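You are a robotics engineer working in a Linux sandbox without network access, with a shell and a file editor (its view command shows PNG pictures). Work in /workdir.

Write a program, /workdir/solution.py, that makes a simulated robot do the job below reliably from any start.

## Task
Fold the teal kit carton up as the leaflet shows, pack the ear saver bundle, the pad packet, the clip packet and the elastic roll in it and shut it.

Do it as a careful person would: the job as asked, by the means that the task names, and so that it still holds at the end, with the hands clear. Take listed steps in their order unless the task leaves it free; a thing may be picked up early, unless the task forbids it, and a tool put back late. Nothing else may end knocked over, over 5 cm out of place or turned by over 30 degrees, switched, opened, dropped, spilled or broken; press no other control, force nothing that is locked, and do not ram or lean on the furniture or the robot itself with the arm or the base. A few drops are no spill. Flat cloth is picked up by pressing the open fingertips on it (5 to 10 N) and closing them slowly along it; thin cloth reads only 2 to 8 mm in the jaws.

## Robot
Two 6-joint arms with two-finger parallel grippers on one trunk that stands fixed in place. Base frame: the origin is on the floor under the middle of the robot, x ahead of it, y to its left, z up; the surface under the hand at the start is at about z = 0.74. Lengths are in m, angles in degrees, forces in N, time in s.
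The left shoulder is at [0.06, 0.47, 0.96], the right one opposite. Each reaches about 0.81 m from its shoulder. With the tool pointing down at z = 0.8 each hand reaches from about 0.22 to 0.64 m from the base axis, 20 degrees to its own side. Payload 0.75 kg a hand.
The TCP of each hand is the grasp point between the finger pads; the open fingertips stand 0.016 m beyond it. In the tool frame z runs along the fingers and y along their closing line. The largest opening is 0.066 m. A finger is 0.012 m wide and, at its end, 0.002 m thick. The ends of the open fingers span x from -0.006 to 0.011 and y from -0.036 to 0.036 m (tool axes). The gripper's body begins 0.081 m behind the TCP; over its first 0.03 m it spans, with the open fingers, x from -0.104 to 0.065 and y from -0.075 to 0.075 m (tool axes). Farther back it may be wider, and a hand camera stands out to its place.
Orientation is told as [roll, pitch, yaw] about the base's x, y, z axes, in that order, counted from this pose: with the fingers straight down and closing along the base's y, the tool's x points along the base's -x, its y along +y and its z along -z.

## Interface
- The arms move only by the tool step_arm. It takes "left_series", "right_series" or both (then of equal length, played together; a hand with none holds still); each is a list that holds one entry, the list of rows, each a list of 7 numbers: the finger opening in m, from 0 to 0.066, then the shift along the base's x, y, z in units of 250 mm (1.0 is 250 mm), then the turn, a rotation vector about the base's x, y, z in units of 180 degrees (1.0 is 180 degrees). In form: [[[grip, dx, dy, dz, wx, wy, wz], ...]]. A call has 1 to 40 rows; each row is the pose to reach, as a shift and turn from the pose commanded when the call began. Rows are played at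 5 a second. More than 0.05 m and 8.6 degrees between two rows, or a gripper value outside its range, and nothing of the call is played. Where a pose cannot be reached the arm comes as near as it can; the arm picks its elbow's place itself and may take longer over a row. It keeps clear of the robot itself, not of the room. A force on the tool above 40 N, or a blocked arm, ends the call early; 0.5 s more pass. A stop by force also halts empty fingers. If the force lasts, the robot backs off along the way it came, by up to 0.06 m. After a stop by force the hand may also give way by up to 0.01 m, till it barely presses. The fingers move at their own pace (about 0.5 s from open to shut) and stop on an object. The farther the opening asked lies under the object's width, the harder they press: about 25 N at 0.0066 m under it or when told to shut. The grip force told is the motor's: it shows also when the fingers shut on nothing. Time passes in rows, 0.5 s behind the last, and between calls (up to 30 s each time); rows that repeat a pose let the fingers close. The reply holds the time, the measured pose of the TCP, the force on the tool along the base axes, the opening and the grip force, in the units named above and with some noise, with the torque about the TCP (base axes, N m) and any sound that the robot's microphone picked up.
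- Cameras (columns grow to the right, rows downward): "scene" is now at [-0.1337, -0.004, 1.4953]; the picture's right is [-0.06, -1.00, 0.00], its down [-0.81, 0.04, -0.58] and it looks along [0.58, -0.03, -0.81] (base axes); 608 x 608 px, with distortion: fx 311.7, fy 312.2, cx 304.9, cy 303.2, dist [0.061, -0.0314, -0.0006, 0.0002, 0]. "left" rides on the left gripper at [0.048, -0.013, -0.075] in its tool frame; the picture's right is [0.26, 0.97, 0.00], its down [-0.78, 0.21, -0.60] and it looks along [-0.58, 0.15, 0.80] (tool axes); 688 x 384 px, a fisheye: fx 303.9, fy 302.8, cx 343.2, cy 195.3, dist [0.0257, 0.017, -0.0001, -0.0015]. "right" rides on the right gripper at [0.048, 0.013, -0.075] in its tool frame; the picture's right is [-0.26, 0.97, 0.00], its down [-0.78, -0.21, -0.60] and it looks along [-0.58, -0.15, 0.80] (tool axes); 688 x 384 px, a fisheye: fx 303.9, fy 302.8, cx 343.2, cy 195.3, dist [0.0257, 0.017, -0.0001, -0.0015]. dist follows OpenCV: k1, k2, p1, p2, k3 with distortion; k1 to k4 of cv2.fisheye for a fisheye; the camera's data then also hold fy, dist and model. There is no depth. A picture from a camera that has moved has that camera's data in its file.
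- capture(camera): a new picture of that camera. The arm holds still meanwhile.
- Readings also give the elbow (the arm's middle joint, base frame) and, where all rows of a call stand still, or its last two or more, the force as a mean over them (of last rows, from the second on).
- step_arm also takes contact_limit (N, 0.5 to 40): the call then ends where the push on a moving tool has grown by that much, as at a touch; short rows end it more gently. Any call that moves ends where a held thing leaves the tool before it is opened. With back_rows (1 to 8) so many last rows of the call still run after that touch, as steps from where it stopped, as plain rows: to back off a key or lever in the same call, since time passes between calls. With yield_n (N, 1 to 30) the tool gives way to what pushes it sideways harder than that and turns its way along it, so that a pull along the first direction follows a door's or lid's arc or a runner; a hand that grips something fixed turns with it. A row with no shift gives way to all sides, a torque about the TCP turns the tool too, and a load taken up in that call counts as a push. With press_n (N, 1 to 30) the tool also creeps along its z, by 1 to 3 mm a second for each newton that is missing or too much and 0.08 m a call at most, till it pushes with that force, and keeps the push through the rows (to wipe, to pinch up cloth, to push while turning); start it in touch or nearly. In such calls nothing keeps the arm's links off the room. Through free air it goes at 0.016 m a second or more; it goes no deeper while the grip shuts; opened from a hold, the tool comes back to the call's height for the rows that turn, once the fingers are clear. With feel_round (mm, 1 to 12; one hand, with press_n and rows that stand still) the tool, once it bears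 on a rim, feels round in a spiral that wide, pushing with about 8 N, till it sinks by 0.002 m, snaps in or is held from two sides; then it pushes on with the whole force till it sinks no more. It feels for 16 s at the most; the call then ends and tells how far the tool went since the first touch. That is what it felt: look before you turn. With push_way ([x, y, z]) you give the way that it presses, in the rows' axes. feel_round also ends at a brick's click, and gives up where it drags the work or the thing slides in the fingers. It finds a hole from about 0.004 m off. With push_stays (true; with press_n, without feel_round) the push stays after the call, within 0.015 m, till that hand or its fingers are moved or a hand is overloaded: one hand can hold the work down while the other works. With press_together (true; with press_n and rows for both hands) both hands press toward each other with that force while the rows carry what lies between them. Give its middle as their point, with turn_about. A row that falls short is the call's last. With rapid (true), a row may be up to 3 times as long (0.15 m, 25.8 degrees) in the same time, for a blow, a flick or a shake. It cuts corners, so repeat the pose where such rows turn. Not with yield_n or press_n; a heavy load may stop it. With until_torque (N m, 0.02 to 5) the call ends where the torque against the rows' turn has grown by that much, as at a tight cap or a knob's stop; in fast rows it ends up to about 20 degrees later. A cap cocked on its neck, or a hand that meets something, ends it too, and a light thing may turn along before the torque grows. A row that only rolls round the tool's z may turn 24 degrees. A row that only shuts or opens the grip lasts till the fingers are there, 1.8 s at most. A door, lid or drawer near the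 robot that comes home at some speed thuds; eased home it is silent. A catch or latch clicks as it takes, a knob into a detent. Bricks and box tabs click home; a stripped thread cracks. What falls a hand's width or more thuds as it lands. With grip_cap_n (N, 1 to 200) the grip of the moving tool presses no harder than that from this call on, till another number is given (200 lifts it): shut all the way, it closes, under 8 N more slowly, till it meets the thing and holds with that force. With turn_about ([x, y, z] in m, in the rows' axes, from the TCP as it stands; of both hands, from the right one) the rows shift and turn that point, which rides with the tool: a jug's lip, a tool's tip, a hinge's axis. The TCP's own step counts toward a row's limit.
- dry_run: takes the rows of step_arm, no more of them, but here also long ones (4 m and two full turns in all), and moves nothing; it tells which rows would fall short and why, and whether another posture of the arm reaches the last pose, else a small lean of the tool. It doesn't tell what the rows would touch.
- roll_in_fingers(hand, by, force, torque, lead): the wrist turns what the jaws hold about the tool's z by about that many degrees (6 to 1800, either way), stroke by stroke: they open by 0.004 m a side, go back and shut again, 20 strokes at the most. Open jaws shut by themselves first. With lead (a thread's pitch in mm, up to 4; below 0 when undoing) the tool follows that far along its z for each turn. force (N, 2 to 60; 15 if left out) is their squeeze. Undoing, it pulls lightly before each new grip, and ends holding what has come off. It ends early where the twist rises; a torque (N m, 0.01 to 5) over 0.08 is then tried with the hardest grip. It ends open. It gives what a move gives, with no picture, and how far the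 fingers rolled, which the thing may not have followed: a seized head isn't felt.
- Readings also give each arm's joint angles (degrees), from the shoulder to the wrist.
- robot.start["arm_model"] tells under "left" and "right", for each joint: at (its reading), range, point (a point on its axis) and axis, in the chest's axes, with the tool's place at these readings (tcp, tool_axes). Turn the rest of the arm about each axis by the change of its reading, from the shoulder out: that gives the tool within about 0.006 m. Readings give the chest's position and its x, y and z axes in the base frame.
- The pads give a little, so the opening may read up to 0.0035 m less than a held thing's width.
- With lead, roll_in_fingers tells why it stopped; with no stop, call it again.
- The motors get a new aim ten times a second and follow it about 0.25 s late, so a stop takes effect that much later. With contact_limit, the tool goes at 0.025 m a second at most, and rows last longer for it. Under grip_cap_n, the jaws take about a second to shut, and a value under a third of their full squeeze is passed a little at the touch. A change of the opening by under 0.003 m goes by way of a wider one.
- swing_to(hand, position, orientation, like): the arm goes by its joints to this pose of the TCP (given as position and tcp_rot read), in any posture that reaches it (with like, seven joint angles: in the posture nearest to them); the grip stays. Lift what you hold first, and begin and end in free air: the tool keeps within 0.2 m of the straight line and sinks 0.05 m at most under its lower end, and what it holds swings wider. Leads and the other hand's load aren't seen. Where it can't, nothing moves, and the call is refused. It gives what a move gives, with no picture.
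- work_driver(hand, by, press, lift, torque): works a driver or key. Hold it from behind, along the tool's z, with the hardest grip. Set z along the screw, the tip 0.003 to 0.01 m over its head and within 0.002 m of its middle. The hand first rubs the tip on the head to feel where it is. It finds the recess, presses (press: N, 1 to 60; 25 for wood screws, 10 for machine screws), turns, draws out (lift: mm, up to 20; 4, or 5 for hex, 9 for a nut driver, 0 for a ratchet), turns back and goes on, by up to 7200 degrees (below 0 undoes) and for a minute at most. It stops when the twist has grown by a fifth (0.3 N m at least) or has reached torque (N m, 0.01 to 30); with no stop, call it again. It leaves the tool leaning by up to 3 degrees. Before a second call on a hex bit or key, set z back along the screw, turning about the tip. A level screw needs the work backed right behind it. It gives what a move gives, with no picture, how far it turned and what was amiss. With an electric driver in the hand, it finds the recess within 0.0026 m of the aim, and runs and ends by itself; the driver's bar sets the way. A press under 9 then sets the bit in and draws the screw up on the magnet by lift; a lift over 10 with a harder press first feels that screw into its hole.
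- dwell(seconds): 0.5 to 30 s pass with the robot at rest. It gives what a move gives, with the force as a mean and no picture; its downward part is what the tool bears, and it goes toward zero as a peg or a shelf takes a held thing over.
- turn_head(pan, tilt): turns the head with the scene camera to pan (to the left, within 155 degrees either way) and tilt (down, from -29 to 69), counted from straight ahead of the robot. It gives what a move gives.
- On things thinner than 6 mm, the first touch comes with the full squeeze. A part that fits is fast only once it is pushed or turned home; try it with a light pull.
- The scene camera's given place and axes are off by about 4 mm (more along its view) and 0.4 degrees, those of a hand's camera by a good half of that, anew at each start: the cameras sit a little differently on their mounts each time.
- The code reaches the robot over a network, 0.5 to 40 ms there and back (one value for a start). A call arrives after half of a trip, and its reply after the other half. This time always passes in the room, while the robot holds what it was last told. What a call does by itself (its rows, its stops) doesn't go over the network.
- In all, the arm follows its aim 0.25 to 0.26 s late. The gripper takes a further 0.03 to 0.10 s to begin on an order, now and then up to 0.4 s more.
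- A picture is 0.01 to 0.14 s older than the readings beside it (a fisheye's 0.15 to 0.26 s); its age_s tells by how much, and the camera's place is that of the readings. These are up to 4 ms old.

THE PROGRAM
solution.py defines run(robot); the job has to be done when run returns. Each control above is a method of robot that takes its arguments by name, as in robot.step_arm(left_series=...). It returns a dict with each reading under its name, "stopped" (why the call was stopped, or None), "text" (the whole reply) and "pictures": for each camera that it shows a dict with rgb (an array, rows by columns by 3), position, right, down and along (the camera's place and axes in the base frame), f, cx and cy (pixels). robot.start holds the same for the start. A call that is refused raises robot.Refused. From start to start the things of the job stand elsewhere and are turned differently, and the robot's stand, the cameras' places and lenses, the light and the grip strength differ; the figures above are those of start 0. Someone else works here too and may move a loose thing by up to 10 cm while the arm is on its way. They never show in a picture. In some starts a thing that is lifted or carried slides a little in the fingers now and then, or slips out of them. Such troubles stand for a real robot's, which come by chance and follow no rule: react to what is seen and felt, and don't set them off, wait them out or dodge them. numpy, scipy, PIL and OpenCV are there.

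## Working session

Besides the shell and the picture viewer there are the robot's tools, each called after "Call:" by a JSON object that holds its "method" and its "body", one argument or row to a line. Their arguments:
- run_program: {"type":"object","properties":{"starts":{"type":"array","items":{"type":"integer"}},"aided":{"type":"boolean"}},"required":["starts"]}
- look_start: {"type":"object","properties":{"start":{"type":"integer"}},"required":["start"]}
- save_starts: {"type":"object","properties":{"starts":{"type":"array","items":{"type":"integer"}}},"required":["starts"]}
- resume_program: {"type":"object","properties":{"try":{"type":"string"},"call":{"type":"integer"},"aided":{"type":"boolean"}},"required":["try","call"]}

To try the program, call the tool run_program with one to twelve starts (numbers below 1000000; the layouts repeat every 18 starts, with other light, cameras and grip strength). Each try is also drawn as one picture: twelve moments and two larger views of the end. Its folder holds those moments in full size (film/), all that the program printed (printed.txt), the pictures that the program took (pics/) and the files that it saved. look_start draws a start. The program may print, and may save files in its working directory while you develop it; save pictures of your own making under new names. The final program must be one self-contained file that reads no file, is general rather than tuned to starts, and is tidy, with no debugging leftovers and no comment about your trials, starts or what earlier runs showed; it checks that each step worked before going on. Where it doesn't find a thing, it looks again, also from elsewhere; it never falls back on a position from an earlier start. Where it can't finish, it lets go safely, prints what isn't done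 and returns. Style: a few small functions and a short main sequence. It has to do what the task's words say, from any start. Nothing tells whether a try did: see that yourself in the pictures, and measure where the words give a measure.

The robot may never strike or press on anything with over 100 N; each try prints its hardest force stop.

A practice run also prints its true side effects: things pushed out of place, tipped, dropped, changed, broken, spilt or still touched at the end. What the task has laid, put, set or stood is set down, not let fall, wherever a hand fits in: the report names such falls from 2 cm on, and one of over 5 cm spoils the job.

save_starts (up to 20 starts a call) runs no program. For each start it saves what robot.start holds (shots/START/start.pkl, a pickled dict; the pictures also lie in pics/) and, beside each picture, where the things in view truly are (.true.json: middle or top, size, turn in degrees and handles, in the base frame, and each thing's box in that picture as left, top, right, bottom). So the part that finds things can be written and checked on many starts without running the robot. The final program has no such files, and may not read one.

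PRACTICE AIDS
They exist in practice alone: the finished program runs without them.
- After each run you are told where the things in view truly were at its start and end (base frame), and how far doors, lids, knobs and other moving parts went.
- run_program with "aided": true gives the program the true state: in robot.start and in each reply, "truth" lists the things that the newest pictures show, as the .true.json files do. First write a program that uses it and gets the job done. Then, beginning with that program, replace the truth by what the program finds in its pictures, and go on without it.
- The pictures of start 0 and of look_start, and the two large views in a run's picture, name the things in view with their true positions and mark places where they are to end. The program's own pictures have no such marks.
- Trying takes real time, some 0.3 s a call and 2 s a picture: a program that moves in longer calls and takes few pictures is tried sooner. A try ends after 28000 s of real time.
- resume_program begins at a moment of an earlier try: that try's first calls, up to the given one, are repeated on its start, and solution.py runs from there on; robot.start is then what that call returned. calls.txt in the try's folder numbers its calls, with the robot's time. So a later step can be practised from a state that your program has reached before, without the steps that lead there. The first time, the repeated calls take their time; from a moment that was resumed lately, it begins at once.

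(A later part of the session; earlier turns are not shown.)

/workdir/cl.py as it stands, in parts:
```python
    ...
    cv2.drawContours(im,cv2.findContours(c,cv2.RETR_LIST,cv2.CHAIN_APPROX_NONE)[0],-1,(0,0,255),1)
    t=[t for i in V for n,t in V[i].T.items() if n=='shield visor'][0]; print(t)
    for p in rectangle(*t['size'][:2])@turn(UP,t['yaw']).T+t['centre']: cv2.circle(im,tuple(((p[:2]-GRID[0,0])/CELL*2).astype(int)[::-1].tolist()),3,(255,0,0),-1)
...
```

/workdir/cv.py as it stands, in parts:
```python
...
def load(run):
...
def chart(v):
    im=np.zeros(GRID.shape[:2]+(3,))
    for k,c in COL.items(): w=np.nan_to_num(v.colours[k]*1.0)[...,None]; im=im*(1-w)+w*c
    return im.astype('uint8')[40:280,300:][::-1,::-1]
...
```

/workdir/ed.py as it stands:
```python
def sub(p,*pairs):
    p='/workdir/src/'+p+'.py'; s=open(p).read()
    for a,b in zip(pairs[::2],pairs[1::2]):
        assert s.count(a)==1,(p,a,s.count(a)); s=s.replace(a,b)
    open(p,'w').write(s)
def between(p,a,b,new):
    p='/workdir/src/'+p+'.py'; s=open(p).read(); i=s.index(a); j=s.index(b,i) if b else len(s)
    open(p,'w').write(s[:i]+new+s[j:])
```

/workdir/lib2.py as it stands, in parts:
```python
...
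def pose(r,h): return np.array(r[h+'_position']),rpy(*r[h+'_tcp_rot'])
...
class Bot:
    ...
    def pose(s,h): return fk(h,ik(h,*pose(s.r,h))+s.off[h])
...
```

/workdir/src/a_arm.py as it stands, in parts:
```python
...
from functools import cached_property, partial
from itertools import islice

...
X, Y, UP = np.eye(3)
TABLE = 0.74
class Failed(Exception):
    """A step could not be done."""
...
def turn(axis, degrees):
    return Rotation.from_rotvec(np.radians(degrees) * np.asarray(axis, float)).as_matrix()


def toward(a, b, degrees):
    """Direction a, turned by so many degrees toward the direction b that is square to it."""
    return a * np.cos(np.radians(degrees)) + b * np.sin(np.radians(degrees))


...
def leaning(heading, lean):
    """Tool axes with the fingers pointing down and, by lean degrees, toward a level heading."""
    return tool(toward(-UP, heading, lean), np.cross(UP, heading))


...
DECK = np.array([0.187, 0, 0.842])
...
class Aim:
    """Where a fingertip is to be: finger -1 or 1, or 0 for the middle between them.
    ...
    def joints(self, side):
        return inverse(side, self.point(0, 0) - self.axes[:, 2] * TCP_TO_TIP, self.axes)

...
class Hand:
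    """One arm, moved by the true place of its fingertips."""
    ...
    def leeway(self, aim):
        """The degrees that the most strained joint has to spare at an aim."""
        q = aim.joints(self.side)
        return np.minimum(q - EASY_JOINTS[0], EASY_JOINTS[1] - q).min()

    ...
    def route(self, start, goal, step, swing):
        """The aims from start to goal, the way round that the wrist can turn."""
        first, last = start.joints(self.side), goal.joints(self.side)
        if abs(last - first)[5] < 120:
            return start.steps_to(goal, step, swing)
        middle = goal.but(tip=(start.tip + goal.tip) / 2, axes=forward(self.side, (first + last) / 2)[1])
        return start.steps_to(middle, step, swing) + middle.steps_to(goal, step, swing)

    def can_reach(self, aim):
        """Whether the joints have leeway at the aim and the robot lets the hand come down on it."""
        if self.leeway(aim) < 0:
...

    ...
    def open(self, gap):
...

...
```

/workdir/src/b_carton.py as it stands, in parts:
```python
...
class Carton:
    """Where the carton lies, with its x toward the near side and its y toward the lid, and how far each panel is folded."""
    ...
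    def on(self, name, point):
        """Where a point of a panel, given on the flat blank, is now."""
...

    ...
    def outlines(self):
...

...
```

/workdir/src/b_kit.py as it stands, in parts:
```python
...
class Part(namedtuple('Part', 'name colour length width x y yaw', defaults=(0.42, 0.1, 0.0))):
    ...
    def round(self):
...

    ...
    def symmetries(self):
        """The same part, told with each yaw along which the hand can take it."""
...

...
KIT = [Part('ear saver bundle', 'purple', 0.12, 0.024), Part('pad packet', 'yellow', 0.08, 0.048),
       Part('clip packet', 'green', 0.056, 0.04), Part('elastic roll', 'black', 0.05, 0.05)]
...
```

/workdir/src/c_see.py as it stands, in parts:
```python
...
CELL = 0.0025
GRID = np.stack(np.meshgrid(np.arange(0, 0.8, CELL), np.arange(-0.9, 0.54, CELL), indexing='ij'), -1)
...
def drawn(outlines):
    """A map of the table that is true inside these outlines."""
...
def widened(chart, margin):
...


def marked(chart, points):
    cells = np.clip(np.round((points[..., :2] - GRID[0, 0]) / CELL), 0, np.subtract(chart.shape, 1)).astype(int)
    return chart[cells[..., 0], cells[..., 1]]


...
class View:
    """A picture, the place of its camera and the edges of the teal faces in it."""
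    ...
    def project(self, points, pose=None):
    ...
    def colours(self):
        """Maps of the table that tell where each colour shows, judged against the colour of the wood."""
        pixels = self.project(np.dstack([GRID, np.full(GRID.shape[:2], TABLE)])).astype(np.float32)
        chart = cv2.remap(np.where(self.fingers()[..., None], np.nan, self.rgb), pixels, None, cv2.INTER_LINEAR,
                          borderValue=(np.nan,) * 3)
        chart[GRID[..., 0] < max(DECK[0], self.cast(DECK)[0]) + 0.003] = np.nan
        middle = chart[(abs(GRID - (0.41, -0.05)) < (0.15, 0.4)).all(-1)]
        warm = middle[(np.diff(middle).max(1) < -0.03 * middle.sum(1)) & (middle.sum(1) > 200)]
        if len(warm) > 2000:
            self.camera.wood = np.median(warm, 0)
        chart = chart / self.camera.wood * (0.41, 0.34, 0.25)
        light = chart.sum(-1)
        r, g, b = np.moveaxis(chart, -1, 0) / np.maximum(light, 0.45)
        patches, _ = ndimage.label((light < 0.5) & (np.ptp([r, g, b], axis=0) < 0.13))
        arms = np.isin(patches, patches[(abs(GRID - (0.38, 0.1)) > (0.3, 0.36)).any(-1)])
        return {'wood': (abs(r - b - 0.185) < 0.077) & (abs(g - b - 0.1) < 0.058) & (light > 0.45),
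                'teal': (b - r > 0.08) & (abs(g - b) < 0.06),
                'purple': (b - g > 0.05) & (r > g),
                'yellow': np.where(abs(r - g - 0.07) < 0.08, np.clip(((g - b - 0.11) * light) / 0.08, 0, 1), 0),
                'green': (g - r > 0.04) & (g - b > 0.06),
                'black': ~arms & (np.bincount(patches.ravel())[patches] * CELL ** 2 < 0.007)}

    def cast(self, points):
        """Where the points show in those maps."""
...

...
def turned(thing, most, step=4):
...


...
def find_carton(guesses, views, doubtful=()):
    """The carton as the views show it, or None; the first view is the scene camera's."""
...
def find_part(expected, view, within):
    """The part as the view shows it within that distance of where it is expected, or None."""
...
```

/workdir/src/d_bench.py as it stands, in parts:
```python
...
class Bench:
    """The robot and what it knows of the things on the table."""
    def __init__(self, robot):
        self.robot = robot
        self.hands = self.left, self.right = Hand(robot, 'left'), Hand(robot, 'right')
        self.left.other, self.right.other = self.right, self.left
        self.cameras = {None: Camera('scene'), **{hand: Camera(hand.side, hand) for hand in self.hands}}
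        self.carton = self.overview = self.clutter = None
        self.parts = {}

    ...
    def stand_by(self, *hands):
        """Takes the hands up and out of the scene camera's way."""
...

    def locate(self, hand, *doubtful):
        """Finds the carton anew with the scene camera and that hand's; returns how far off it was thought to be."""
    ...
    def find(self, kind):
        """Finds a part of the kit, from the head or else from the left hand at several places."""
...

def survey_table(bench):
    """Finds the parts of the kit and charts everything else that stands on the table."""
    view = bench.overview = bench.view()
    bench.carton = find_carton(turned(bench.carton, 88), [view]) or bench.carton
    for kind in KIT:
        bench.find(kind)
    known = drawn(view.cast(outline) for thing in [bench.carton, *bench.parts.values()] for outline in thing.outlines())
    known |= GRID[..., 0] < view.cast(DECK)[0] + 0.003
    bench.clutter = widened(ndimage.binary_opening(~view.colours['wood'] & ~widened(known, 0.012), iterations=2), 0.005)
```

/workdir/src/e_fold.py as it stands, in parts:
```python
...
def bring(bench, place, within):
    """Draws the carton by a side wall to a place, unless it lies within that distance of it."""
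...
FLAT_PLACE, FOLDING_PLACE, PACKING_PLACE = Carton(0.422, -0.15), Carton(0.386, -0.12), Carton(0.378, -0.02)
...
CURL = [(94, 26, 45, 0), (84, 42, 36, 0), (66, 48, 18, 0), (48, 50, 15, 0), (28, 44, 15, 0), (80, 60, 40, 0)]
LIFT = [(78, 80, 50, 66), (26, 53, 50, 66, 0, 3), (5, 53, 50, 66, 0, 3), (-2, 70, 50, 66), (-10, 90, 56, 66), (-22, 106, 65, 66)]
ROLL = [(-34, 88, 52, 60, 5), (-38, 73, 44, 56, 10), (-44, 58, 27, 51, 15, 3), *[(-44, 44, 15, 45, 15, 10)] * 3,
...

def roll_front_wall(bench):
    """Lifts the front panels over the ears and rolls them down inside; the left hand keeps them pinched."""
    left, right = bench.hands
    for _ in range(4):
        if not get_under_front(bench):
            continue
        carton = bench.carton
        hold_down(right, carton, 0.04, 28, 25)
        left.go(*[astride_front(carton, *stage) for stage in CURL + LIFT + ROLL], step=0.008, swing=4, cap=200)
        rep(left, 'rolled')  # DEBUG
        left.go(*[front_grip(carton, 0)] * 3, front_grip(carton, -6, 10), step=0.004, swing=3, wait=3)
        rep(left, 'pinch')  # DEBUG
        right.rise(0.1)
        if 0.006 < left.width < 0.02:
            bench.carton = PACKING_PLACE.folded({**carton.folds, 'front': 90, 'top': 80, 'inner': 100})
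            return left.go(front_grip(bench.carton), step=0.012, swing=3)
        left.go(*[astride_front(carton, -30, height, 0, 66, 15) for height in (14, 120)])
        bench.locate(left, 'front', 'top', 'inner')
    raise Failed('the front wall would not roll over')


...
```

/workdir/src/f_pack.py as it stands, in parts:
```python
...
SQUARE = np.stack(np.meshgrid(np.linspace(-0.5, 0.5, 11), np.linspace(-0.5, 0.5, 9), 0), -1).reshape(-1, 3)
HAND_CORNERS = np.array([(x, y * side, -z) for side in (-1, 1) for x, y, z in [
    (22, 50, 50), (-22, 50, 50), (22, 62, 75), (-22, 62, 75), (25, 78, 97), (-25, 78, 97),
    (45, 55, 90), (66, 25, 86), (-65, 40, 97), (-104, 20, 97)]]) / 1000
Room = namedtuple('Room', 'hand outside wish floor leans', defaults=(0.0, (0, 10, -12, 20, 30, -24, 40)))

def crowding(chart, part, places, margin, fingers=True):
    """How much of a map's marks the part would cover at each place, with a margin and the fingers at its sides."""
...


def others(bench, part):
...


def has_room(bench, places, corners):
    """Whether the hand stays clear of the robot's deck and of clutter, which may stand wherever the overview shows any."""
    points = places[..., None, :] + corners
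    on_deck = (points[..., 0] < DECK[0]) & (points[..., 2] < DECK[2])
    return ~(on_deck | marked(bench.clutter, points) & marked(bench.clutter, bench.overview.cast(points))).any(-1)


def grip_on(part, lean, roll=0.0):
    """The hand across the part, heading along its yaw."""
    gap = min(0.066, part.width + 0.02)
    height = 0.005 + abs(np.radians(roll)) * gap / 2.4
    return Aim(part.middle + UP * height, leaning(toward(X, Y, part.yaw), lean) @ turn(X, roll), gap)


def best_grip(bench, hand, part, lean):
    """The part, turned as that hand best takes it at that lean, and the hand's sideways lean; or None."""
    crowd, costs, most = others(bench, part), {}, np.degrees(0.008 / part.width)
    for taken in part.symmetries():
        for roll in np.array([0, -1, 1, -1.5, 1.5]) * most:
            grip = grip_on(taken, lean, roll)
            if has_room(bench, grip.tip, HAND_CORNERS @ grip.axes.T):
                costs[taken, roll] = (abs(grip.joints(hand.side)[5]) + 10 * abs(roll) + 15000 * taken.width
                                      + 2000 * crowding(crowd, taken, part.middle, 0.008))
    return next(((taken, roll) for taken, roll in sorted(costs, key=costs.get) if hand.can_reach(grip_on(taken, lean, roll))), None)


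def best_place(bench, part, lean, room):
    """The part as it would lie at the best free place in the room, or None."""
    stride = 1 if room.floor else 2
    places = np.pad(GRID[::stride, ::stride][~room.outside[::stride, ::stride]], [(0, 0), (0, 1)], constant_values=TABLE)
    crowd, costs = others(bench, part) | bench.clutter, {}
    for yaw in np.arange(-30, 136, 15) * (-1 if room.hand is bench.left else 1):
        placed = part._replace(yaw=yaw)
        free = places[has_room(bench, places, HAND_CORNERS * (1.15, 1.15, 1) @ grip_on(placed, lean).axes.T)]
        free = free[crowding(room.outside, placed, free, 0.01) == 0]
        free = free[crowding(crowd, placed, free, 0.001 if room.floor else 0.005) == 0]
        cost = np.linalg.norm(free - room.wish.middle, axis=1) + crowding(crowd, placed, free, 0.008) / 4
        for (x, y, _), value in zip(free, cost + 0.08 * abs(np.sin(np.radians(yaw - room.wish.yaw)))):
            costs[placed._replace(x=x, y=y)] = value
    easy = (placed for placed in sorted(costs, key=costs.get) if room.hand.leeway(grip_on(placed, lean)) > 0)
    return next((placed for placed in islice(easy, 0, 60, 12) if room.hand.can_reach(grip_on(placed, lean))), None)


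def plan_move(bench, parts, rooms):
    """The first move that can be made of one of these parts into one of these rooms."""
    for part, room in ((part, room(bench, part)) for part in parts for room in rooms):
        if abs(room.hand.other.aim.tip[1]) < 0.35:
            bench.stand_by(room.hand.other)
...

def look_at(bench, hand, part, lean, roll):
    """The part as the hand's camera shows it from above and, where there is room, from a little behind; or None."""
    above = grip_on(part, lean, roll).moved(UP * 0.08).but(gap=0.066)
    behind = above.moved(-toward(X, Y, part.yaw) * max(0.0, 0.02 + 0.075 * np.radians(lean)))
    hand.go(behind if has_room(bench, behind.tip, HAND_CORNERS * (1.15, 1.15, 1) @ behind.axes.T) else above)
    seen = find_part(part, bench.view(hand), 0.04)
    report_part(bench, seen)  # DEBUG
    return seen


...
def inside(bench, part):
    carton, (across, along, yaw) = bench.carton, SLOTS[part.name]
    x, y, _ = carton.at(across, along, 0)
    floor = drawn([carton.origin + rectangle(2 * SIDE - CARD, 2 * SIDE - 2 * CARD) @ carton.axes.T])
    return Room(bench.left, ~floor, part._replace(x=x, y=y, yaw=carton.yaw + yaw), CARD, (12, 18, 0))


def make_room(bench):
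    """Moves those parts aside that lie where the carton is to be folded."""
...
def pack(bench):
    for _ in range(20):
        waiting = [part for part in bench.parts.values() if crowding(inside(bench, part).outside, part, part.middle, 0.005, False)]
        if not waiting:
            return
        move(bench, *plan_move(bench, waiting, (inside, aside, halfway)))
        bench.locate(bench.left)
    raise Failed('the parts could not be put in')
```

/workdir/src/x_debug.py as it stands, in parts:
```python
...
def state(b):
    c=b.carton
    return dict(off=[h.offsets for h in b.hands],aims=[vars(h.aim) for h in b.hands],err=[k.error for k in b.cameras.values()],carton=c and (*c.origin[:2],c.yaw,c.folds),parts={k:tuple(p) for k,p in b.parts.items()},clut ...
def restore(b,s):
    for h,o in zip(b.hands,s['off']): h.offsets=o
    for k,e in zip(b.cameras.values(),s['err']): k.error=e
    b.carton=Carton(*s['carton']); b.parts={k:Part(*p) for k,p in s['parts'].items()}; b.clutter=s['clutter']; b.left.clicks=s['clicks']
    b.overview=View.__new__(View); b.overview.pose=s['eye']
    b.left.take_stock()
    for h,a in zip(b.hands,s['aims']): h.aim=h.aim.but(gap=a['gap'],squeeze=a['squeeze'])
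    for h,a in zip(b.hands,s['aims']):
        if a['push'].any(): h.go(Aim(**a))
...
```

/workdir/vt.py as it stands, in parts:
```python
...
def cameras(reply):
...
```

```bash
cd /workdir; cat > t1.py <<'E'
exec(open('cv.py').read().split("if __name__")[0])
out=[]
for f in sorted(glob.glob('shots/*/start.pkl'))+sorted(glob.glob('runs/107*/log.pkl')):
    s=pickle.load(open(f,'rb')); s=s[0] if isinstance(s,tuple) else s; o=[]
    for c in ('scene','left','right'):
        a=s['pictures'][c]['rgb'].reshape(-1,3).astype(int); a=a[(a[:,0]>=a[:,1]-3)&(a[:,1]>a[:,2]+15)&(a.sum(1)>250)]
        o.append(int(np.percentile(a[:,1],70)))
    out.append('%s:%s'%(f.split('/')[1][-3:],'/'.join(map(str,o))))
print(' '.join(out))
V=load('107_start115'); s=pickle.load(open('runs/107_start115/log.pkl','rb'))[0]
cv2.imwrite('pics/a.png',np.hstack([s['pictures']['scene']['rgb'],V[34].rgb.astype('uint8')])[60:460,:,::-1])
E
python3 t1.py
```

```text
0:156/150/180 1:164/196/200 10:165/174/165 11:159/174/178 12:169/165/153 13:188/198/219 14:167/180/210 15:192/208/199 16:180/217/188 17:153/132/198 198:175/160/162 199:179/142/160 2:202/206/202 200:187/184/220 201:167/174/173 202:176/163/155 203:167/196/200 204:158/135/163 205:168/146/192 206:195/207/222 207:157/137/175 208:174/156/180 209:153/162/169 210:191/205/203 211:195/186/233 212:155/195/164 213:145/165/179 214:136/158/185 215:152/145/166 216:143/162/140 217:143/152/167 3:174/161/148 4:167/151/154 5:176/165/197 6:176/198/173 7:168/168/163 8:152/168/180 9:180/153/201 110:176/188/165 112:184/212/197 113:190/200/200 114:186/187/191 115:253/190/213 116:154/141/156 117:169/158/183 118:140/158/182 121:162/169/165 122:168/186/163 124:201/188/214 125:165/148/154
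```

View /workdir/pics/a.png

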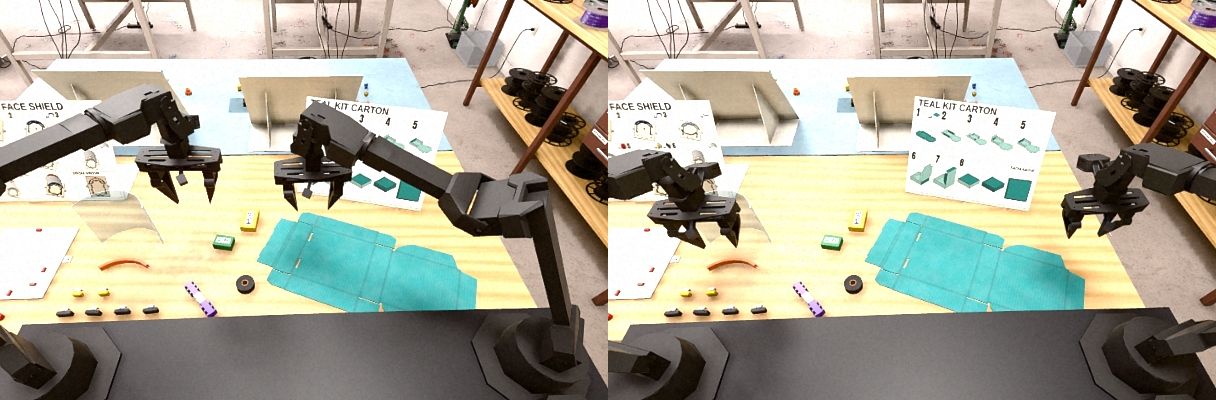

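```bash
cd /workdir; cat tp.py; cat ed.py
```

```text
"""tp.py run side a b : fingertips in the true carton frame"""
import pickle,sys,glob
src=''.join(open(f).read() for f in sorted(glob.glob('src/[a-b]_*.py'))); exec(''.join(l for l in src.splitlines(True) if '# DEBUG' not in l))
d=sorted(glob.glob('runs/*'))[-1] if sys.argv[1]=='-' else glob.glob('runs/'+sys.argv[1]+'*')[0]
s,L=pickle.load(open(d+'/log.pkl','rb')); st=pickle.load(open(d+'/states.pkl','rb'))['end'][1]
h=Hand.__new__(Hand); h.side=sys.argv[2]; h.offsets=st['off'][h.side=='right']; c=None
for i,(n,k,r) in enumerate(L,1):
    if 'belief' in r: c=Carton(*r['belief'][0][1])
    if n!='capture' and n!='dry_run' and int(sys.argv[3])<=i<=int(sys.argv[4]):
        h.reply=r; a=h.here()
        print(i,n,*[((a.point(f,h.width)-c.origin)@c.axes*1000).round(1) for f in(-1,1)],r[h.side+'_contact_force'],h.width)
def sub(p,*pairs):
    p='/workdir/src/'+p+'.py'; s=open(p).read()
    for a,b in zip(pairs[::2],pairs[1::2]):
        assert s.count(a)==1,(p,a,s.count(a)); s=s.replace(a,b)
    open(p,'w').write(s)
def between(p,a,b,new):
    p='/workdir/src/'+p+'.py'; s=open(p).read(); i=s.index(a); j=s.index(b,i) if b else len(s)
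    open(p,'w').write(s[:i]+new+s[j:])
```

```bash
cd /workdir; python3 - <<'E'
from ed import *
sub('c_see',"""        middle = chart[(abs""","""        for channel, gain in ((1, 1.36), (0, 1.2)):
            clipped = chart[..., channel] > 245
            chart[clipped, channel] = np.maximum(chart[clipped, channel], chart[clipped, channel + 1] * gain)
        middle = chart[(abs""",
'''"""Maps of the table that tell where each colour shows, judged against the colour of the wood."""''',
'''"""Maps of the table that tell where each colour shows, judged against the wood; overexposure is taken as warm."""''',
"""        patches, _ = ndimage.label((light < 0.5) & (np.ptp([r, g, b], axis=0) < 0.13))
        arms = np.isin(patches, patches[(abs(GRID - (0.38, 0.1)) > (0.3, 0.36)).any(-1)])
""","""        dark = (light < 0.5) & (np.ptp([r, g, b], axis=0) < 0.13)
        arms = ndimage.binary_propagation(dark & (abs(GRID - (0.38, 0.1)) > (0.3, 0.36)).any(-1), mask=dark)
""","~arms & (np.bincount(patches.ravel())[patches] * CELL ** 2 < 0.007)}","dark & ~arms & ~large(dark)}",
"def marked(",'''def large(chart):
    """Those patches of a map that are larger than any part of the kit."""
    patches, _ = ndimage.label(chart)
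    return chart & (np.bincount(patches.ravel())[patches] * CELL ** 2 > 0.007)


def marked(''')
between('d_bench',"def survey_table",None,'''def chart_clutter(view, known):
    """A map of all but the known things. Large ones count as nearer than they seem, since a sheet hardly shows edge-on."""
    ours = drawn(view.cast(outline) for thing in known for outline in thing.outlines())
    ours |= GRID[..., 0] < view.cast(DECK)[0] + 0.003
    things, eye = ndimage.binary_opening(~view.colours['wood'] & ~widened(ours, 0.012), iterations=2), view.pose[:2, 3]
    nearer = np.any([marked(large(things), eye + (GRID - eye) * scale) for scale in (1, 1.02, 1.04, 1.06, 1.08)], 0)
    return widened(things, 0.005) | widened(nearer, 0.012)


def survey_table(bench):
    """Finds the parts of the kit and charts everything else that stands on the table."""
    view = bench.overview = bench.view()
    bench.carton = find_carton(turned(bench.carton, 88), [view]) or bench.carton
    for kind in KIT:
        bench.find(kind)
    bench.clutter = chart_clutter(view, [bench.carton, *bench.parts.values()])
''')
between('f_pack',"HAND_CORNERS =","Room =","""HAND_CORNERS = np.array([(x, y * side, -z) for side in (-1, 1) for x, y, z in [
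    (22, 50, 50), (-22, 50, 50), (22, 62, 75), (-22, 62, 75), (66, 8, 86), (66, 25, 86), (45, 55, 90), (25, 78, 97), (0, 78, 97),
    (-25, 78, 97), (-45, 59, 97), (-65, 40, 97), (-85, 30, 97), (-104, 15, 97), (50, 15, 160), (-50, 15, 160)]]) / 1000
""")
sub('f_pack',"""    easy = (placed for placed in sorted(costs, key=costs.get) if room.hand.leeway(grip_on(placed, lean)) > 0)
""","""    easy = (placed for placed in sorted(costs, key=costs.get) if has_way(bench, room.hand, grip_on(part, lean), grip_on(placed, lean)))
""","def grip_on(",'''def has_way(bench, hand, start, goal):
    return hand.leeway(goal) > 0 and all(has_room(bench, aim.tip + UP * 0.03, HAND_CORNERS @ aim.axes.T)
                                         for aim in hand.route(start, goal, 0.03, 20))


def grip_on(''',"""        bench.locate(bench.left)
    raise Failed('the parts could not be put in')""","""        bench.locate(bench.left)
        bring(bench, PACKING_PLACE, 0.035)
    raise Failed('the parts could not be put in')""")
between('e_fold',"LIFT = [","def roll_front_wall","""LIFT = [(78, 80, 50, 66), (26, 53, 50, 66, 0, 3), (5, 53, 50, 66, 0, 3), (-3, 70, 50, 66), (-14, 90, 56, 66), (66, 108, 50, 66)]
ROLL = [(72, 50, 45, 0), (52, 46, 45, 0), (38, 56, 45, 26), (22, 58, 45, 50), (7, 60, 45, 48), (-7, 69, 45, 48), (-23, 76, 45, 51, 5),
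        (-38, 73, 44, 56, 10), (-44, 58, 27, 51, 15, 3), *[(-44, 44, 15, 45, 15, 10)] * 3, (-37, 30, 5, 36, 15, 8),
        (-26, 20, 0, 26, 15, 2), (-17, 16, 0, 18, 15)]


""")
E
cat > op.py <<'E'
"""offline planning on saved overviews"""
import sys,time; A=sys.argv[1:]
exec(open('cv.py').read().split("if __name__")[0].replace('a-c','a-f')); say=lambda *a:0
Hand.can_reach=lambda s,a:s.leeway(a)>=0
Bench.stand_by=lambda *a:0
R=[]
for d in sorted(sum((glob.glob('runs/'+a+'*') for a in A),[])):
    s,L=pickle.load(open(d+'/log.pkl','rb')); st=pickle.load(open(d+'/states.pkl','rb')); k,st=st[1]; T={}
    for n,_,r in L[:k+1]: T.update({t['name']:t for t in r.get('truth',[])})
    b=Bench(type('R',(),{'start':s})); b.cameras[None].error=st['err'][0]; v=b.overview=View(b.cameras[None],L[k][2]['pictures']['scene']); del L
    b.carton=Carton(*st['carton']); b.parts={p.name:find_part(p,v,0.3) for p in KIT}
    b.clutter=chart_clutter(v,[b.carton,*b.parts.values()]); t=T['shield visor']; t0=time.time()
    a=np.radians(np.linspace(-70,70,30)); arc=(np.c_[.097*np.sin(a),.097*np.cos(a)-.065,0*a]@turn(UP,t['yaw']).T+t['centre'])[:,:2]
    o=['err%d'%max(np.linalg.norm((p.middle-T[n]['centre'])[:2])*1000 for n,p in b.parts.items()),'cov%d'%(marked(b.clutter,arc).mean()*100)]
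    def move(b,h,part,roll,lean,placed,floor):
        P=np.vstack([g.tip+HAND_CORNERS@g.axes.T for g in h.route(grip_on(part,lean,roll),grip_on(placed,lean),0.01,5)]); P=P[P[:,2]<0.9]
        b.parts[part.name]=placed; o.append('%s%s%d:%d'%(part.name[:2],'RL'[h is b.left] if not floor else 'I',lean,min(99,cKDTree(arc).query(P[:,:2])[0].min()*1000)))
    Bench.locate=lambda *a:0
    try: make_room(b); b.carton=PACKING_PLACE; pack(b)
    except Failed as e: o.append(str(e))
    print(d[-3:],*o,'%.0fs'%(time.time()-t0))
    px=v.project(np.dstack([GRID,np.full(GRID.shape[:2],TABLE)])).astype(np.float32); im=cv2.remap(v.rgb,px,None,cv2.INTER_CUBIC).clip(0,255).astype('uint8')[:,:,::-1].copy()
    cv2.drawContours(im,cv2.findContours(b.clutter.astype('uint8'),cv2.RETR_LIST,cv2.CHAIN_APPROX_NONE)[0],-1,(0,0,255),1)
    for p in arc: im[tuple(((p-GRID[0,0])/CELL).round().astype(int).clip(0,(319,575)))]=255,0,0
    R.append(im[70:,310:][::-1,::-1])
R+=[R[0]*0]*(-len(R)%6); cv2.imwrite('pics/a.png',np.vstack([np.hstack(R[i:i+6]) for i in range(0,len(R),6)]))
E
python3 op.py 101 107
```

```text
109 err5 cov100 paR0:99 elL0:74 eaL0:26 paL0:15 clL0:99 eaI12:25 paI12:14 clI12:99 elI12:79 5sTraceback (most recent call last):
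  File "/workdir/op.py", line 12, in <module>
    b.clutter=chart_clutter(v,[b.carton,*b.parts.values()]); t=T['shield visor']; t0=time.time()
              ~~~~~~~~~~~~~^^^^^^^^^^^^^^^^^^^^^^^^^^^^^^^^
  File "<string>", line 818, in chart_clutter
  File "<string>", line 466, in drawn
  File "<string>", line 818, in <genexpr>
AttributeError: 'NoneType' object has no attribute 'outlines'
```

View /workdir/pics/a.png

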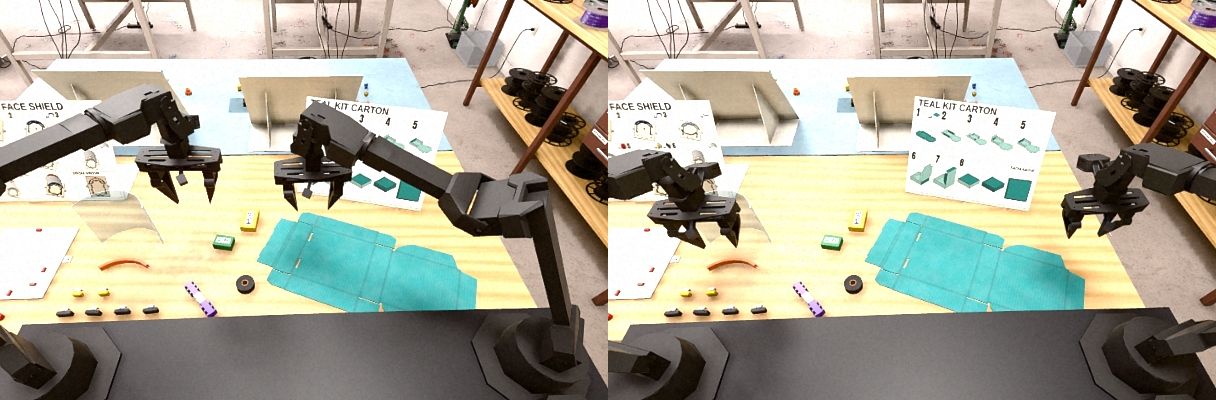

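```bash
cd /workdir; sed -i "s/k,st=st\[1\]/P0=st[2][1]['parts']; k,st=st[1]/; s/find_part(p,v,0.3) for/find_part(p,v,0.3) or Part(*P0[p.name]) for/" op.py; python3 op.py 101 107
```

```text
109 err5 cov100 paR0:99 elL0:74 eaL0:26 paL0:15 clL0:99 eaI12:25 paI12:14 clI12:99 elI12:79 5s
111 err4 cov100 paL0:81 elL0:63 eaL0:58 eaI12:84 paI12:73 clI12:30 elI12:55 4s
117 err6 cov100 elL40:65 eaL0:99 eaI12:99 paI12:52 clI12:99 elI12:99 4s
120 err5 cov100 clR40:99 elL20:22 paL0:25 eaL0:80 clL0:99 eaI12:81 paI18:26 clI12:99 elI12:41 5s
122 err4 cov100 paL30:44 elL0:53 clL0:38 eaL0:99 eaI12:99 paI12:34 clI12:74 elI12:66 4s
123 err4 cov100 elL30:82 paL0:94 clL0:99 eaI12:99 paI12:88 clI12:99 elI12:99 4s
110 err7 cov100 paL20:10 elL-12:25 clL0:54 eaL0:99 eaI12:99 paI12:26 clI12:54 elI12:18 4s
112 err4 cov100 paL10:61 elL0:63 clL0:99 eaI12:39 paI12:67 clI12:99 elI12:56 4s
113 err9 cov100 clL30:8 paL0:1 elL0:99 eaL0:13 eaI18:11 paI12:20 clI12:40 elI12:99 4s
114 err11 cov100 elL30:99 eaI12:99 paI12:99 clI12:50 elI12:99 3s
115 err15 cov70 paL0:99 elL0:99 eaI12:99 paI12:99 clI12:99 elI12:99 4sTraceback (most recent call last):
  File "/workdir/op.py", line 12, in <module>
    b.clutter=chart_clutter(v,[b.carton,*b.parts.values()]); t=T['shield visor']; t0=time.time()
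                                                               ~^^^^^^^^^^^^^^^^
KeyError: 'shield visor'
```

```bash
cd /workdir; sed -i "s/for n,_,r in L\[:k+1\]:/for n,_,r in L[::-1]:/" op.py; sed -i 's/widened(nearer, 0.012)/widened(nearer, 0.025)/' src/d_bench.py; python3 op.py 101 107
```

```text
109 err5 cov100 paR0:99 elL0:74 eaL0:43 paL0:59 clL0:99 eaI0:43 paI12:44 clI12:99 elI12:79 4s
111 err4 cov100 paL0:81 elL0:63 eaL0:58 eaI12:84 paI12:73 clI12:30 elI12:55 4s
117 err6 cov100 eaL0:99 there is no way to move the elastic roll 1s
120 err5 cov100 clR40:99 elL20:36 paL0:39 eaL0:85 clL0:99 eaI12:85 paI12:46 clI12:99 elI12:43 5s
122 err4 cov100 paL30:44 elL0:53 clL0:38 eaL0:99 eaI12:99 paI12:46 clI12:74 elI12:66 4s
123 err4 cov100 elL30:79 paL0:99 clL0:99 eaI12:99 paI12:99 clI12:99 elI12:96 5s
110 err7 cov100 paL20:27 elL-12:30 clL0:63 eaL0:99 eaI12:99 paI12:41 clI12:73 elI12:39 4s
112 err4 cov100 paL10:59 elL0:63 clL0:99 eaI12:66 paI12:65 clI12:99 elI12:56 4s
113 err9 cov100 clL30:53 paL0:33 elL0:99 eaL0:47 eaI12:81 paI12:33 clI12:23 elI12:99 4s
114 err11 cov100 elL30:99 eaI12:99 paI12:99 clI12:50 elI12:99 3s
115 err15 cov70 paL0:99 elL0:99 eaI12:99 paI12:99 clI12:99 elI12:99 4s
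116 err3 cov100 clL30:52 elL0:55 eaL0:99 paL0:47 eaI12:99 paI12:50 clI12:54 elI18:81 5s
117 err6 cov100 eaL0:99 there is no way to move the elastic roll 1s
118 err4 cov100 clL-12:99 there is no way to move the elastic roll 1s
121 err9 cov100 paR10:99 elL0:75 eaL0:31 paL0:99 there is no way to move the clip packet 1s
122 err2 cov100 paL20:37 elL0:49 clL0:55 eaL0:99 eaI12:99 paI12:38 clI12:85 elI12:65 4s
124 err9 cov100 elL0:99 eaL0:99 eaI12:99 paI12:99 clI12:67 elI12:99 3s
125 err8 cov100 clL0:99 eaL0:99 eaI12:99 paI12:99 clI12:99 elI12:99 4s
```

View /workdir/pics/a.png

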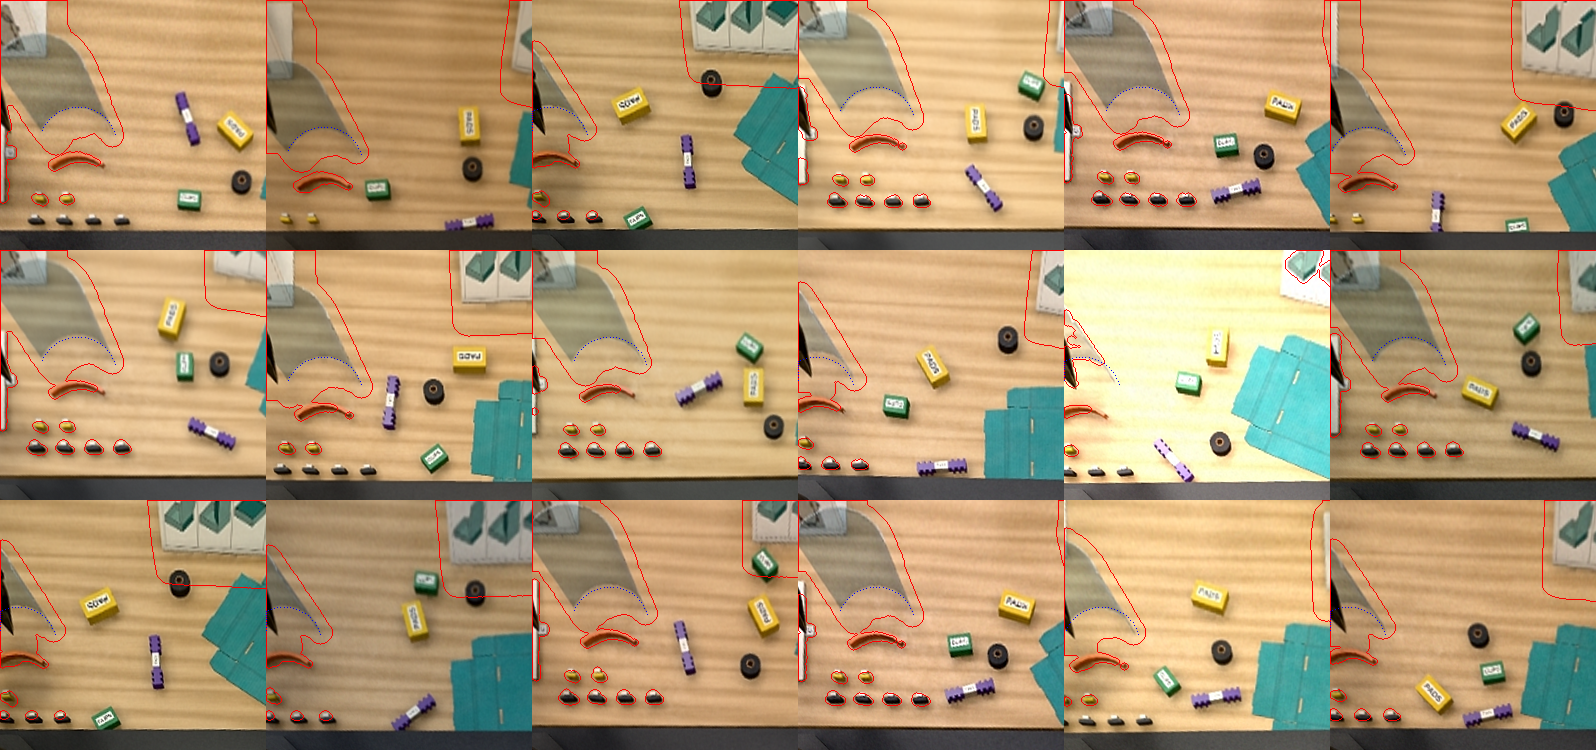

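```bash
cd /workdir; python3 - <<'E'
from ed import *
between('d_bench',"def chart_clutter",None,'''class Clutter:
    """Maps of all but the known things. The wary one takes large things for nearer, since a sheet hardly shows edge-on."""

    def __init__(self, view, known):
        ours = drawn(view.cast(outline) for thing in known for outline in thing.outlines())
        ours |= GRID[..., 0] < view.cast(DECK)[0] + 0.003
        things, eye = ndimage.binary_opening(~view.colours['wood'] & ~widened(ours, 0.012), iterations=2), view.pose[:2, 3]
        nearer = np.any([marked(large(things), eye + (GRID - eye) * scale) for scale in (1, 1.02, 1.04, 1.06, 1.08)], 0)
        self.view, self.plain = view, widened(things, 0.005)
        self.wary = self.plain | widened(nearer, 0.025)

    def leaves_room(self, places, corners, wary=True):
        """Whether these corners stay clear, at each place, of the robot's deck and of all that may stand on the table."""
        points, chart = places[..., None, :] + corners, self.wary if wary else self.plain
        on_deck = (points[..., 0] < DECK[0]) & (points[..., 2] < DECK[2])
        return ~(on_deck | marked(chart, points) & marked(chart, self.view.cast(points))).any(-1)


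def survey_table(bench):
    """Finds the parts of the kit and charts everything else that stands on the table."""
    view = bench.view()
    bench.carton = find_carton(turned(bench.carton, 88), [view]) or bench.carton
    for kind in KIT:
        bench.find(kind)
    bench.clutter = Clutter(view, [bench.carton, *bench.parts.values()])
''')
sub('d_bench',"self.carton = self.overview = self.clutter = None","self.carton = self.clutter = None")
between('f_pack',"def has_room","def look_at",'''def grip_on(part, lean, roll=0.0):
    """The hand across the part, heading along its yaw."""
    gap = min(0.066, part.width + 0.02)
    height = 0.005 + abs(np.radians(roll)) * gap / 2.4
    return Aim(part.middle + UP * height, leaning(toward(X, Y, part.yaw), lean) @ turn(X, roll), gap)


def corners(aim, ample=1.0):
    return HAND_CORNERS * (ample, ample, 1) @ aim.axes.T


def best_grip(bench, hand, part, lean, wary):
    """The part, turned as that hand best takes it at that lean, and the hand's sideways lean; or None."""
    crowd, costs, most = others(bench, part), {}, np.degrees(0.008 / part.width)
    for taken, roll in product(part.symmetries(), np.array([0, -1, 1, -1.5, 1.5]) * most):
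        grip = grip_on(taken, lean, roll)
        if bench.clutter.leaves_room(grip.tip, corners(grip), wary):
            costs[taken, roll] = (abs(grip.joints(hand.side)[5]) + 10 * abs(roll) + 15000 * taken.width
                                  + 2000 * crowding(crowd, taken, part.middle, 0.008))
    return next(((taken, roll) for taken, roll in sorted(costs, key=costs.get) if hand.can_reach(grip_on(taken, lean, roll))), None)


def best_place(bench, part, lean, room, wary):
    """The part as it would lie at the best free place in the room, or None."""
    def has_way(placed):
        return room.hand.leeway(grip_on(placed, lean)) > 0 and all(
            bench.clutter.leaves_room(aim.tip + UP * 0.03, corners(aim), wary)
            for aim in room.hand.route(grip_on(part, lean), grip_on(placed, lean), 0.03, 20))

    stride = 1 if room.floor else 2
    places = np.pad(GRID[::stride, ::stride][~room.outside[::stride, ::stride]], [(0, 0), (0, 1)], constant_values=TABLE)
    crowd, costs = others(bench, part) | bench.clutter.plain, {}
    for yaw in np.arange(-30, 136, 15) * (-1 if room.hand is bench.left else 1):
        placed, free = part._replace(yaw=yaw), places
        for now_or_later in (lean, PACKING_LEANS[0]):
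            free = free[bench.clutter.leaves_room(free, corners(grip_on(placed, now_or_later), 1.1))]
        free = free[crowding(room.outside, placed, free, 0.01) == 0]
        free = free[crowding(crowd, placed, free, 0.001 if room.floor else 0.005) == 0]
        cost = np.linalg.norm(free - room.wish.middle, axis=1) + crowding(crowd, placed, free, 0.008) / 4
        for (x, y, _), value in zip(free, cost + 0.08 * abs(np.sin(np.radians(yaw - room.wish.yaw)))):
            costs[placed._replace(x=x, y=y)] = value
    easy = filter(has_way, sorted(costs, key=costs.get)[:3000:3])
    return next((placed for placed in islice(easy, 0, 20, 4) if room.hand.can_reach(grip_on(placed, lean))), None)


def plan_move(bench, parts, rooms):
    """The first move that can be made of one of these parts into one of these rooms."""
    for part, room in ((part, room(bench, part)) for part in parts for room in rooms):
        if abs(room.hand.other.aim.tip[1]) < 0.35:
            bench.stand_by(room.hand.other)
        for wary, lean in product((True, False), room.leans):
            grip = best_grip(bench, room.hand, part, lean, wary)
            placed = grip and best_place(bench, grip[0], lean, room, wary)
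            if placed:
                return room.hand, *grip, lean, placed, room.floor
    raise Failed(f'there is no way to move the {parts[0].name}')


''')
sub('f_pack',"has_room(bench, behind.tip, HAND_CORNERS * (1.15, 1.15, 1) @ behind.axes.T)","bench.clutter.leaves_room(behind.tip, corners(behind, 1.15))",
"CARD, (12, 18, 0))","CARD, PACKING_LEANS)","Room = namedtuple","PACKING_LEANS = 12, 18, 0\nRoom = namedtuple")
sub('a_arm',"import islice","import islice, product")
sub('x_debug',"clutter=b.clutter,eye=b.overview and b.overview.pose,","clutter=b.clutter and (b.clutter.plain,b.clutter.wary),eye=b.clutter and b.clutter.view.pose,",
"b.clutter=s['clutter']; ","b.clutter=Clutter.__new__(Clutter); b.clutter.plain,b.clutter.wary=s['clutter'] if len(s['clutter'])==2 else [s['clutter']]*2; ",
"b.overview=View.__new__(View); b.overview.pose","b.clutter.view=View.__new__(View); b.clutter.view.pose")
E
sed -i "s/chart_clutter/Clutter/; s/marked(b.clutter,/marked(b.clutter.wary,/; s/b.clutter.astype/b.clutter.wary.astype/" op.py; python3 op.py 101 107
```

```text
109 err5 cov100 paR10:99 elL0:74 eaL0:31 paL0:57 clL10:99 eaI12:35 paI12:44 clI12:99 elI12:79 6s
111 err4 cov100 paL0:81 elL0:63 eaL0:52 eaI12:42 paI12:73 clI12:30 elI12:55 4s
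117 err6 cov100 elL10:99 eaL0:99 eaI12:99 paI12:52 clI12:99 elI12:99 5s
120 err5 cov100 clR40:99 elL20:48 paL0:45 eaL0:99 clL0:54 eaI12:99 paI12:65 clI12:52 elI12:75 5s
122 err4 cov100 paL30:47 elL-12:46 clL0:47 eaR0:99 eaR0:99 eaR0:99 eaR0:99 eaR0:99 eaR0:99 eaR0:99 eaR0:99 eaR0:99 eaR0:99 eaR0:99 eaR0:99 eaR0:99 the parts could not be moved aside 55s
123 err4 cov100 elL40:66 paL0:94 clL0:99 eaI12:99 paI12:88 clI12:99 elI12:99 5s
110 err7 cov100 paL20:27 elL-12:60 clL0:79 eaL10:45 eaI12:43 paI12:41 clI12:99 elL0:46 elL0:53 elL0:53 elL0:53 elL0:53 elL0:53 elL0:53 elL0:53 elL0:53 elL0:53 elL0:53 elL0:53 elL0:53 elL0:53 elL0:53 elL0:53 elL0:53 the parts could not be put in 86s
112 err4 cov100 paL10:61 elL0:63 clL0:99 eaI12:66 paI12:66 clI12:99 elI12:56 5s
113 err9 cov100 clL30:53 paL0:33 elL0:99 eaL0:48 eaI12:86 paI12:33 clI12:23 elI12:99 5s
114 err11 cov100 elL30:99 eaI12:99 paI12:99 clI12:50 elI12:99 4s
115 err15 cov70 paL0:99 elL0:99 eaI12:99 paI12:99 clI12:99 elI12:99 5s
116 err3 cov100 clL30:44 elL0:43 eaR0:99 paL10:52 eaL10:59 eaI12:69 paI12:99 clI12:99 elI12:82 10s
117 err6 cov100 elL10:99 eaL0:99 eaI12:99 paI12:51 clI12:99 elI12:99 5s
118 err4 cov100 elL20:80 clL-12:99 eaI12:99 paI12:99 clI12:99 elI12:99 5s
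121 err9 cov100 clR40:99 paR10:99 elL0:75 paL0:36 eaL0:36 clL0:99 eaI12:55 paI18:48 clI12:99 elI18:99 7s
122 err2 cov100 paL20:55 elL10:75 clL0:47 eaR0:99 eaR0:99 eaR0:99 eaR0:99 eaR0:99 eaR0:99 eaR0:99 eaR0:99 eaR0:99 eaR0:99 eaR0:99 eaR0:99 eaR0:99 the parts could not be moved aside 62s
124 err9 cov100 elL0:99 eaL0:99 eaI12:99 paI12:99 clI12:67 elI12:99 4s
125 err8 cov100 clL0:99 eaL0:99 eaI12:99 paI12:99 clI12:99 elI12:99 5s
```

```bash
cd /workdir; for s in 110 113 117 121 122; do grep -B4 -A2 'not seen' runs/107_start$s/out.txt | cut -c1-100; echo; done; grep -h STOP runs/107*/out.txt | sed 's/[0-9]\+/N/g' | cut -c1-70 | sort | uniq -c; grep -h SOUND runs/107*/out.txt | sed 's/[0-9]\+/N/g' | sort | uniq -c
```

```text
move elastic roll left yaw 430 roll 14 lean -12 to 0.480 0.235 -90
   elas 502,-12/430 s0.60 err 5,-1/0 z10
56 at part l e1,1,-1 F0 g65.4/0 
57 carried l e1,0,1 F0 g0.0/7 
  part not seen
   elas 415,25/430 s0.42 err 3,2/0 z10
move clip packet left yaw -2 roll 0 lean 0 to 0.550 0.160 -90
--
move elastic roll left yaw 320 roll 0 lean 12 to 0.328 -0.013 -90
   elas 405,175/320 s0.67 err 5,-2/0 z10
425 at part l e-2,1,0 F-1 g65.7/0 
427 carried l e-1,0,0 F-2 g49.0/16 
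  part not seen
   elas 320,-18/320 s0.43 err -1,-5/0 z13
436 see 365,-22/178.5 err 5,-3/0.5 wt=80(91) iw=100(88) rfe=83(90) lfe=83(90)

66 at part l e-1,-1,2 F0 g65.9/0 
68 carried l e1,-2,-1 F0 g48.1/14 
   pad  438,225/-90 s0.52 err -4,9/-1 z11
move elastic roll left yaw 260 roll -9 lean 0 to 0.345 0.175 -90
  part not seen
   elas 348,-65/260 s0.45 err 3,6/0 z10
move elastic roll left yaw 690 roll 9 lean 0 to 0.345 0.175 -90

move ear saver bundle left yaw 4 roll 0 lean 0 to 0.430 0.180 -90
   ear  385,145/4 s0.48 err 4,-1/0 z10
56 at part l e0,-1,0 F-1 g44.5/0 
58 carried l e-1,1,-1 F-2 g23.2/16 
  part not seen
   ear  430,235/90 s0.41 err 5,0/-1 z10
== mark 3 call 67 t 97.1 

57 at part r e2,2,4 F0 g65.9/0 
59 carried r e0,2,5 F-1 g46.4/14 
   pad  380,67/75 s0.48 err 5,3/-1 z11
move elastic roll left yaw 260 roll 0 lean 0 to 0.365 0.195 -90
  part not seen
   elas 375,-5/260 s0.57 err 5,3/0 z10
move elastic roll left yaw 280 roll 0 lean 0 to 0.365 0.195 -90

move pad packet left yaw 252 roll -14 lean 20 to 0.495 0.160 -90
   pad  520,-7/252 s0.45 err 1,-1/0 z11
44 at part l e1,0,-1 F-1 g65.9/0 
45 carried l e1,0,-1 F-2 g0.0/14 
  part not seen
   pad  602,-62/248 s0.49 err 3,-4/-2 z11
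move elastic roll left yaw 310 roll 0 lean 0 to 0.395 0.195 -90

      8 STOP N stopped in row N (left hand): the force on the tool passed its 
      3 STOP N stopped in row N (left hand): the held thing left the tool; the
     14 STOP N stopped in row N (right hand): the force on the tool passed its
     19 STOP N stopped in row N (right hand): the held thing left the tool; th
     11    SOUND N click, click
```

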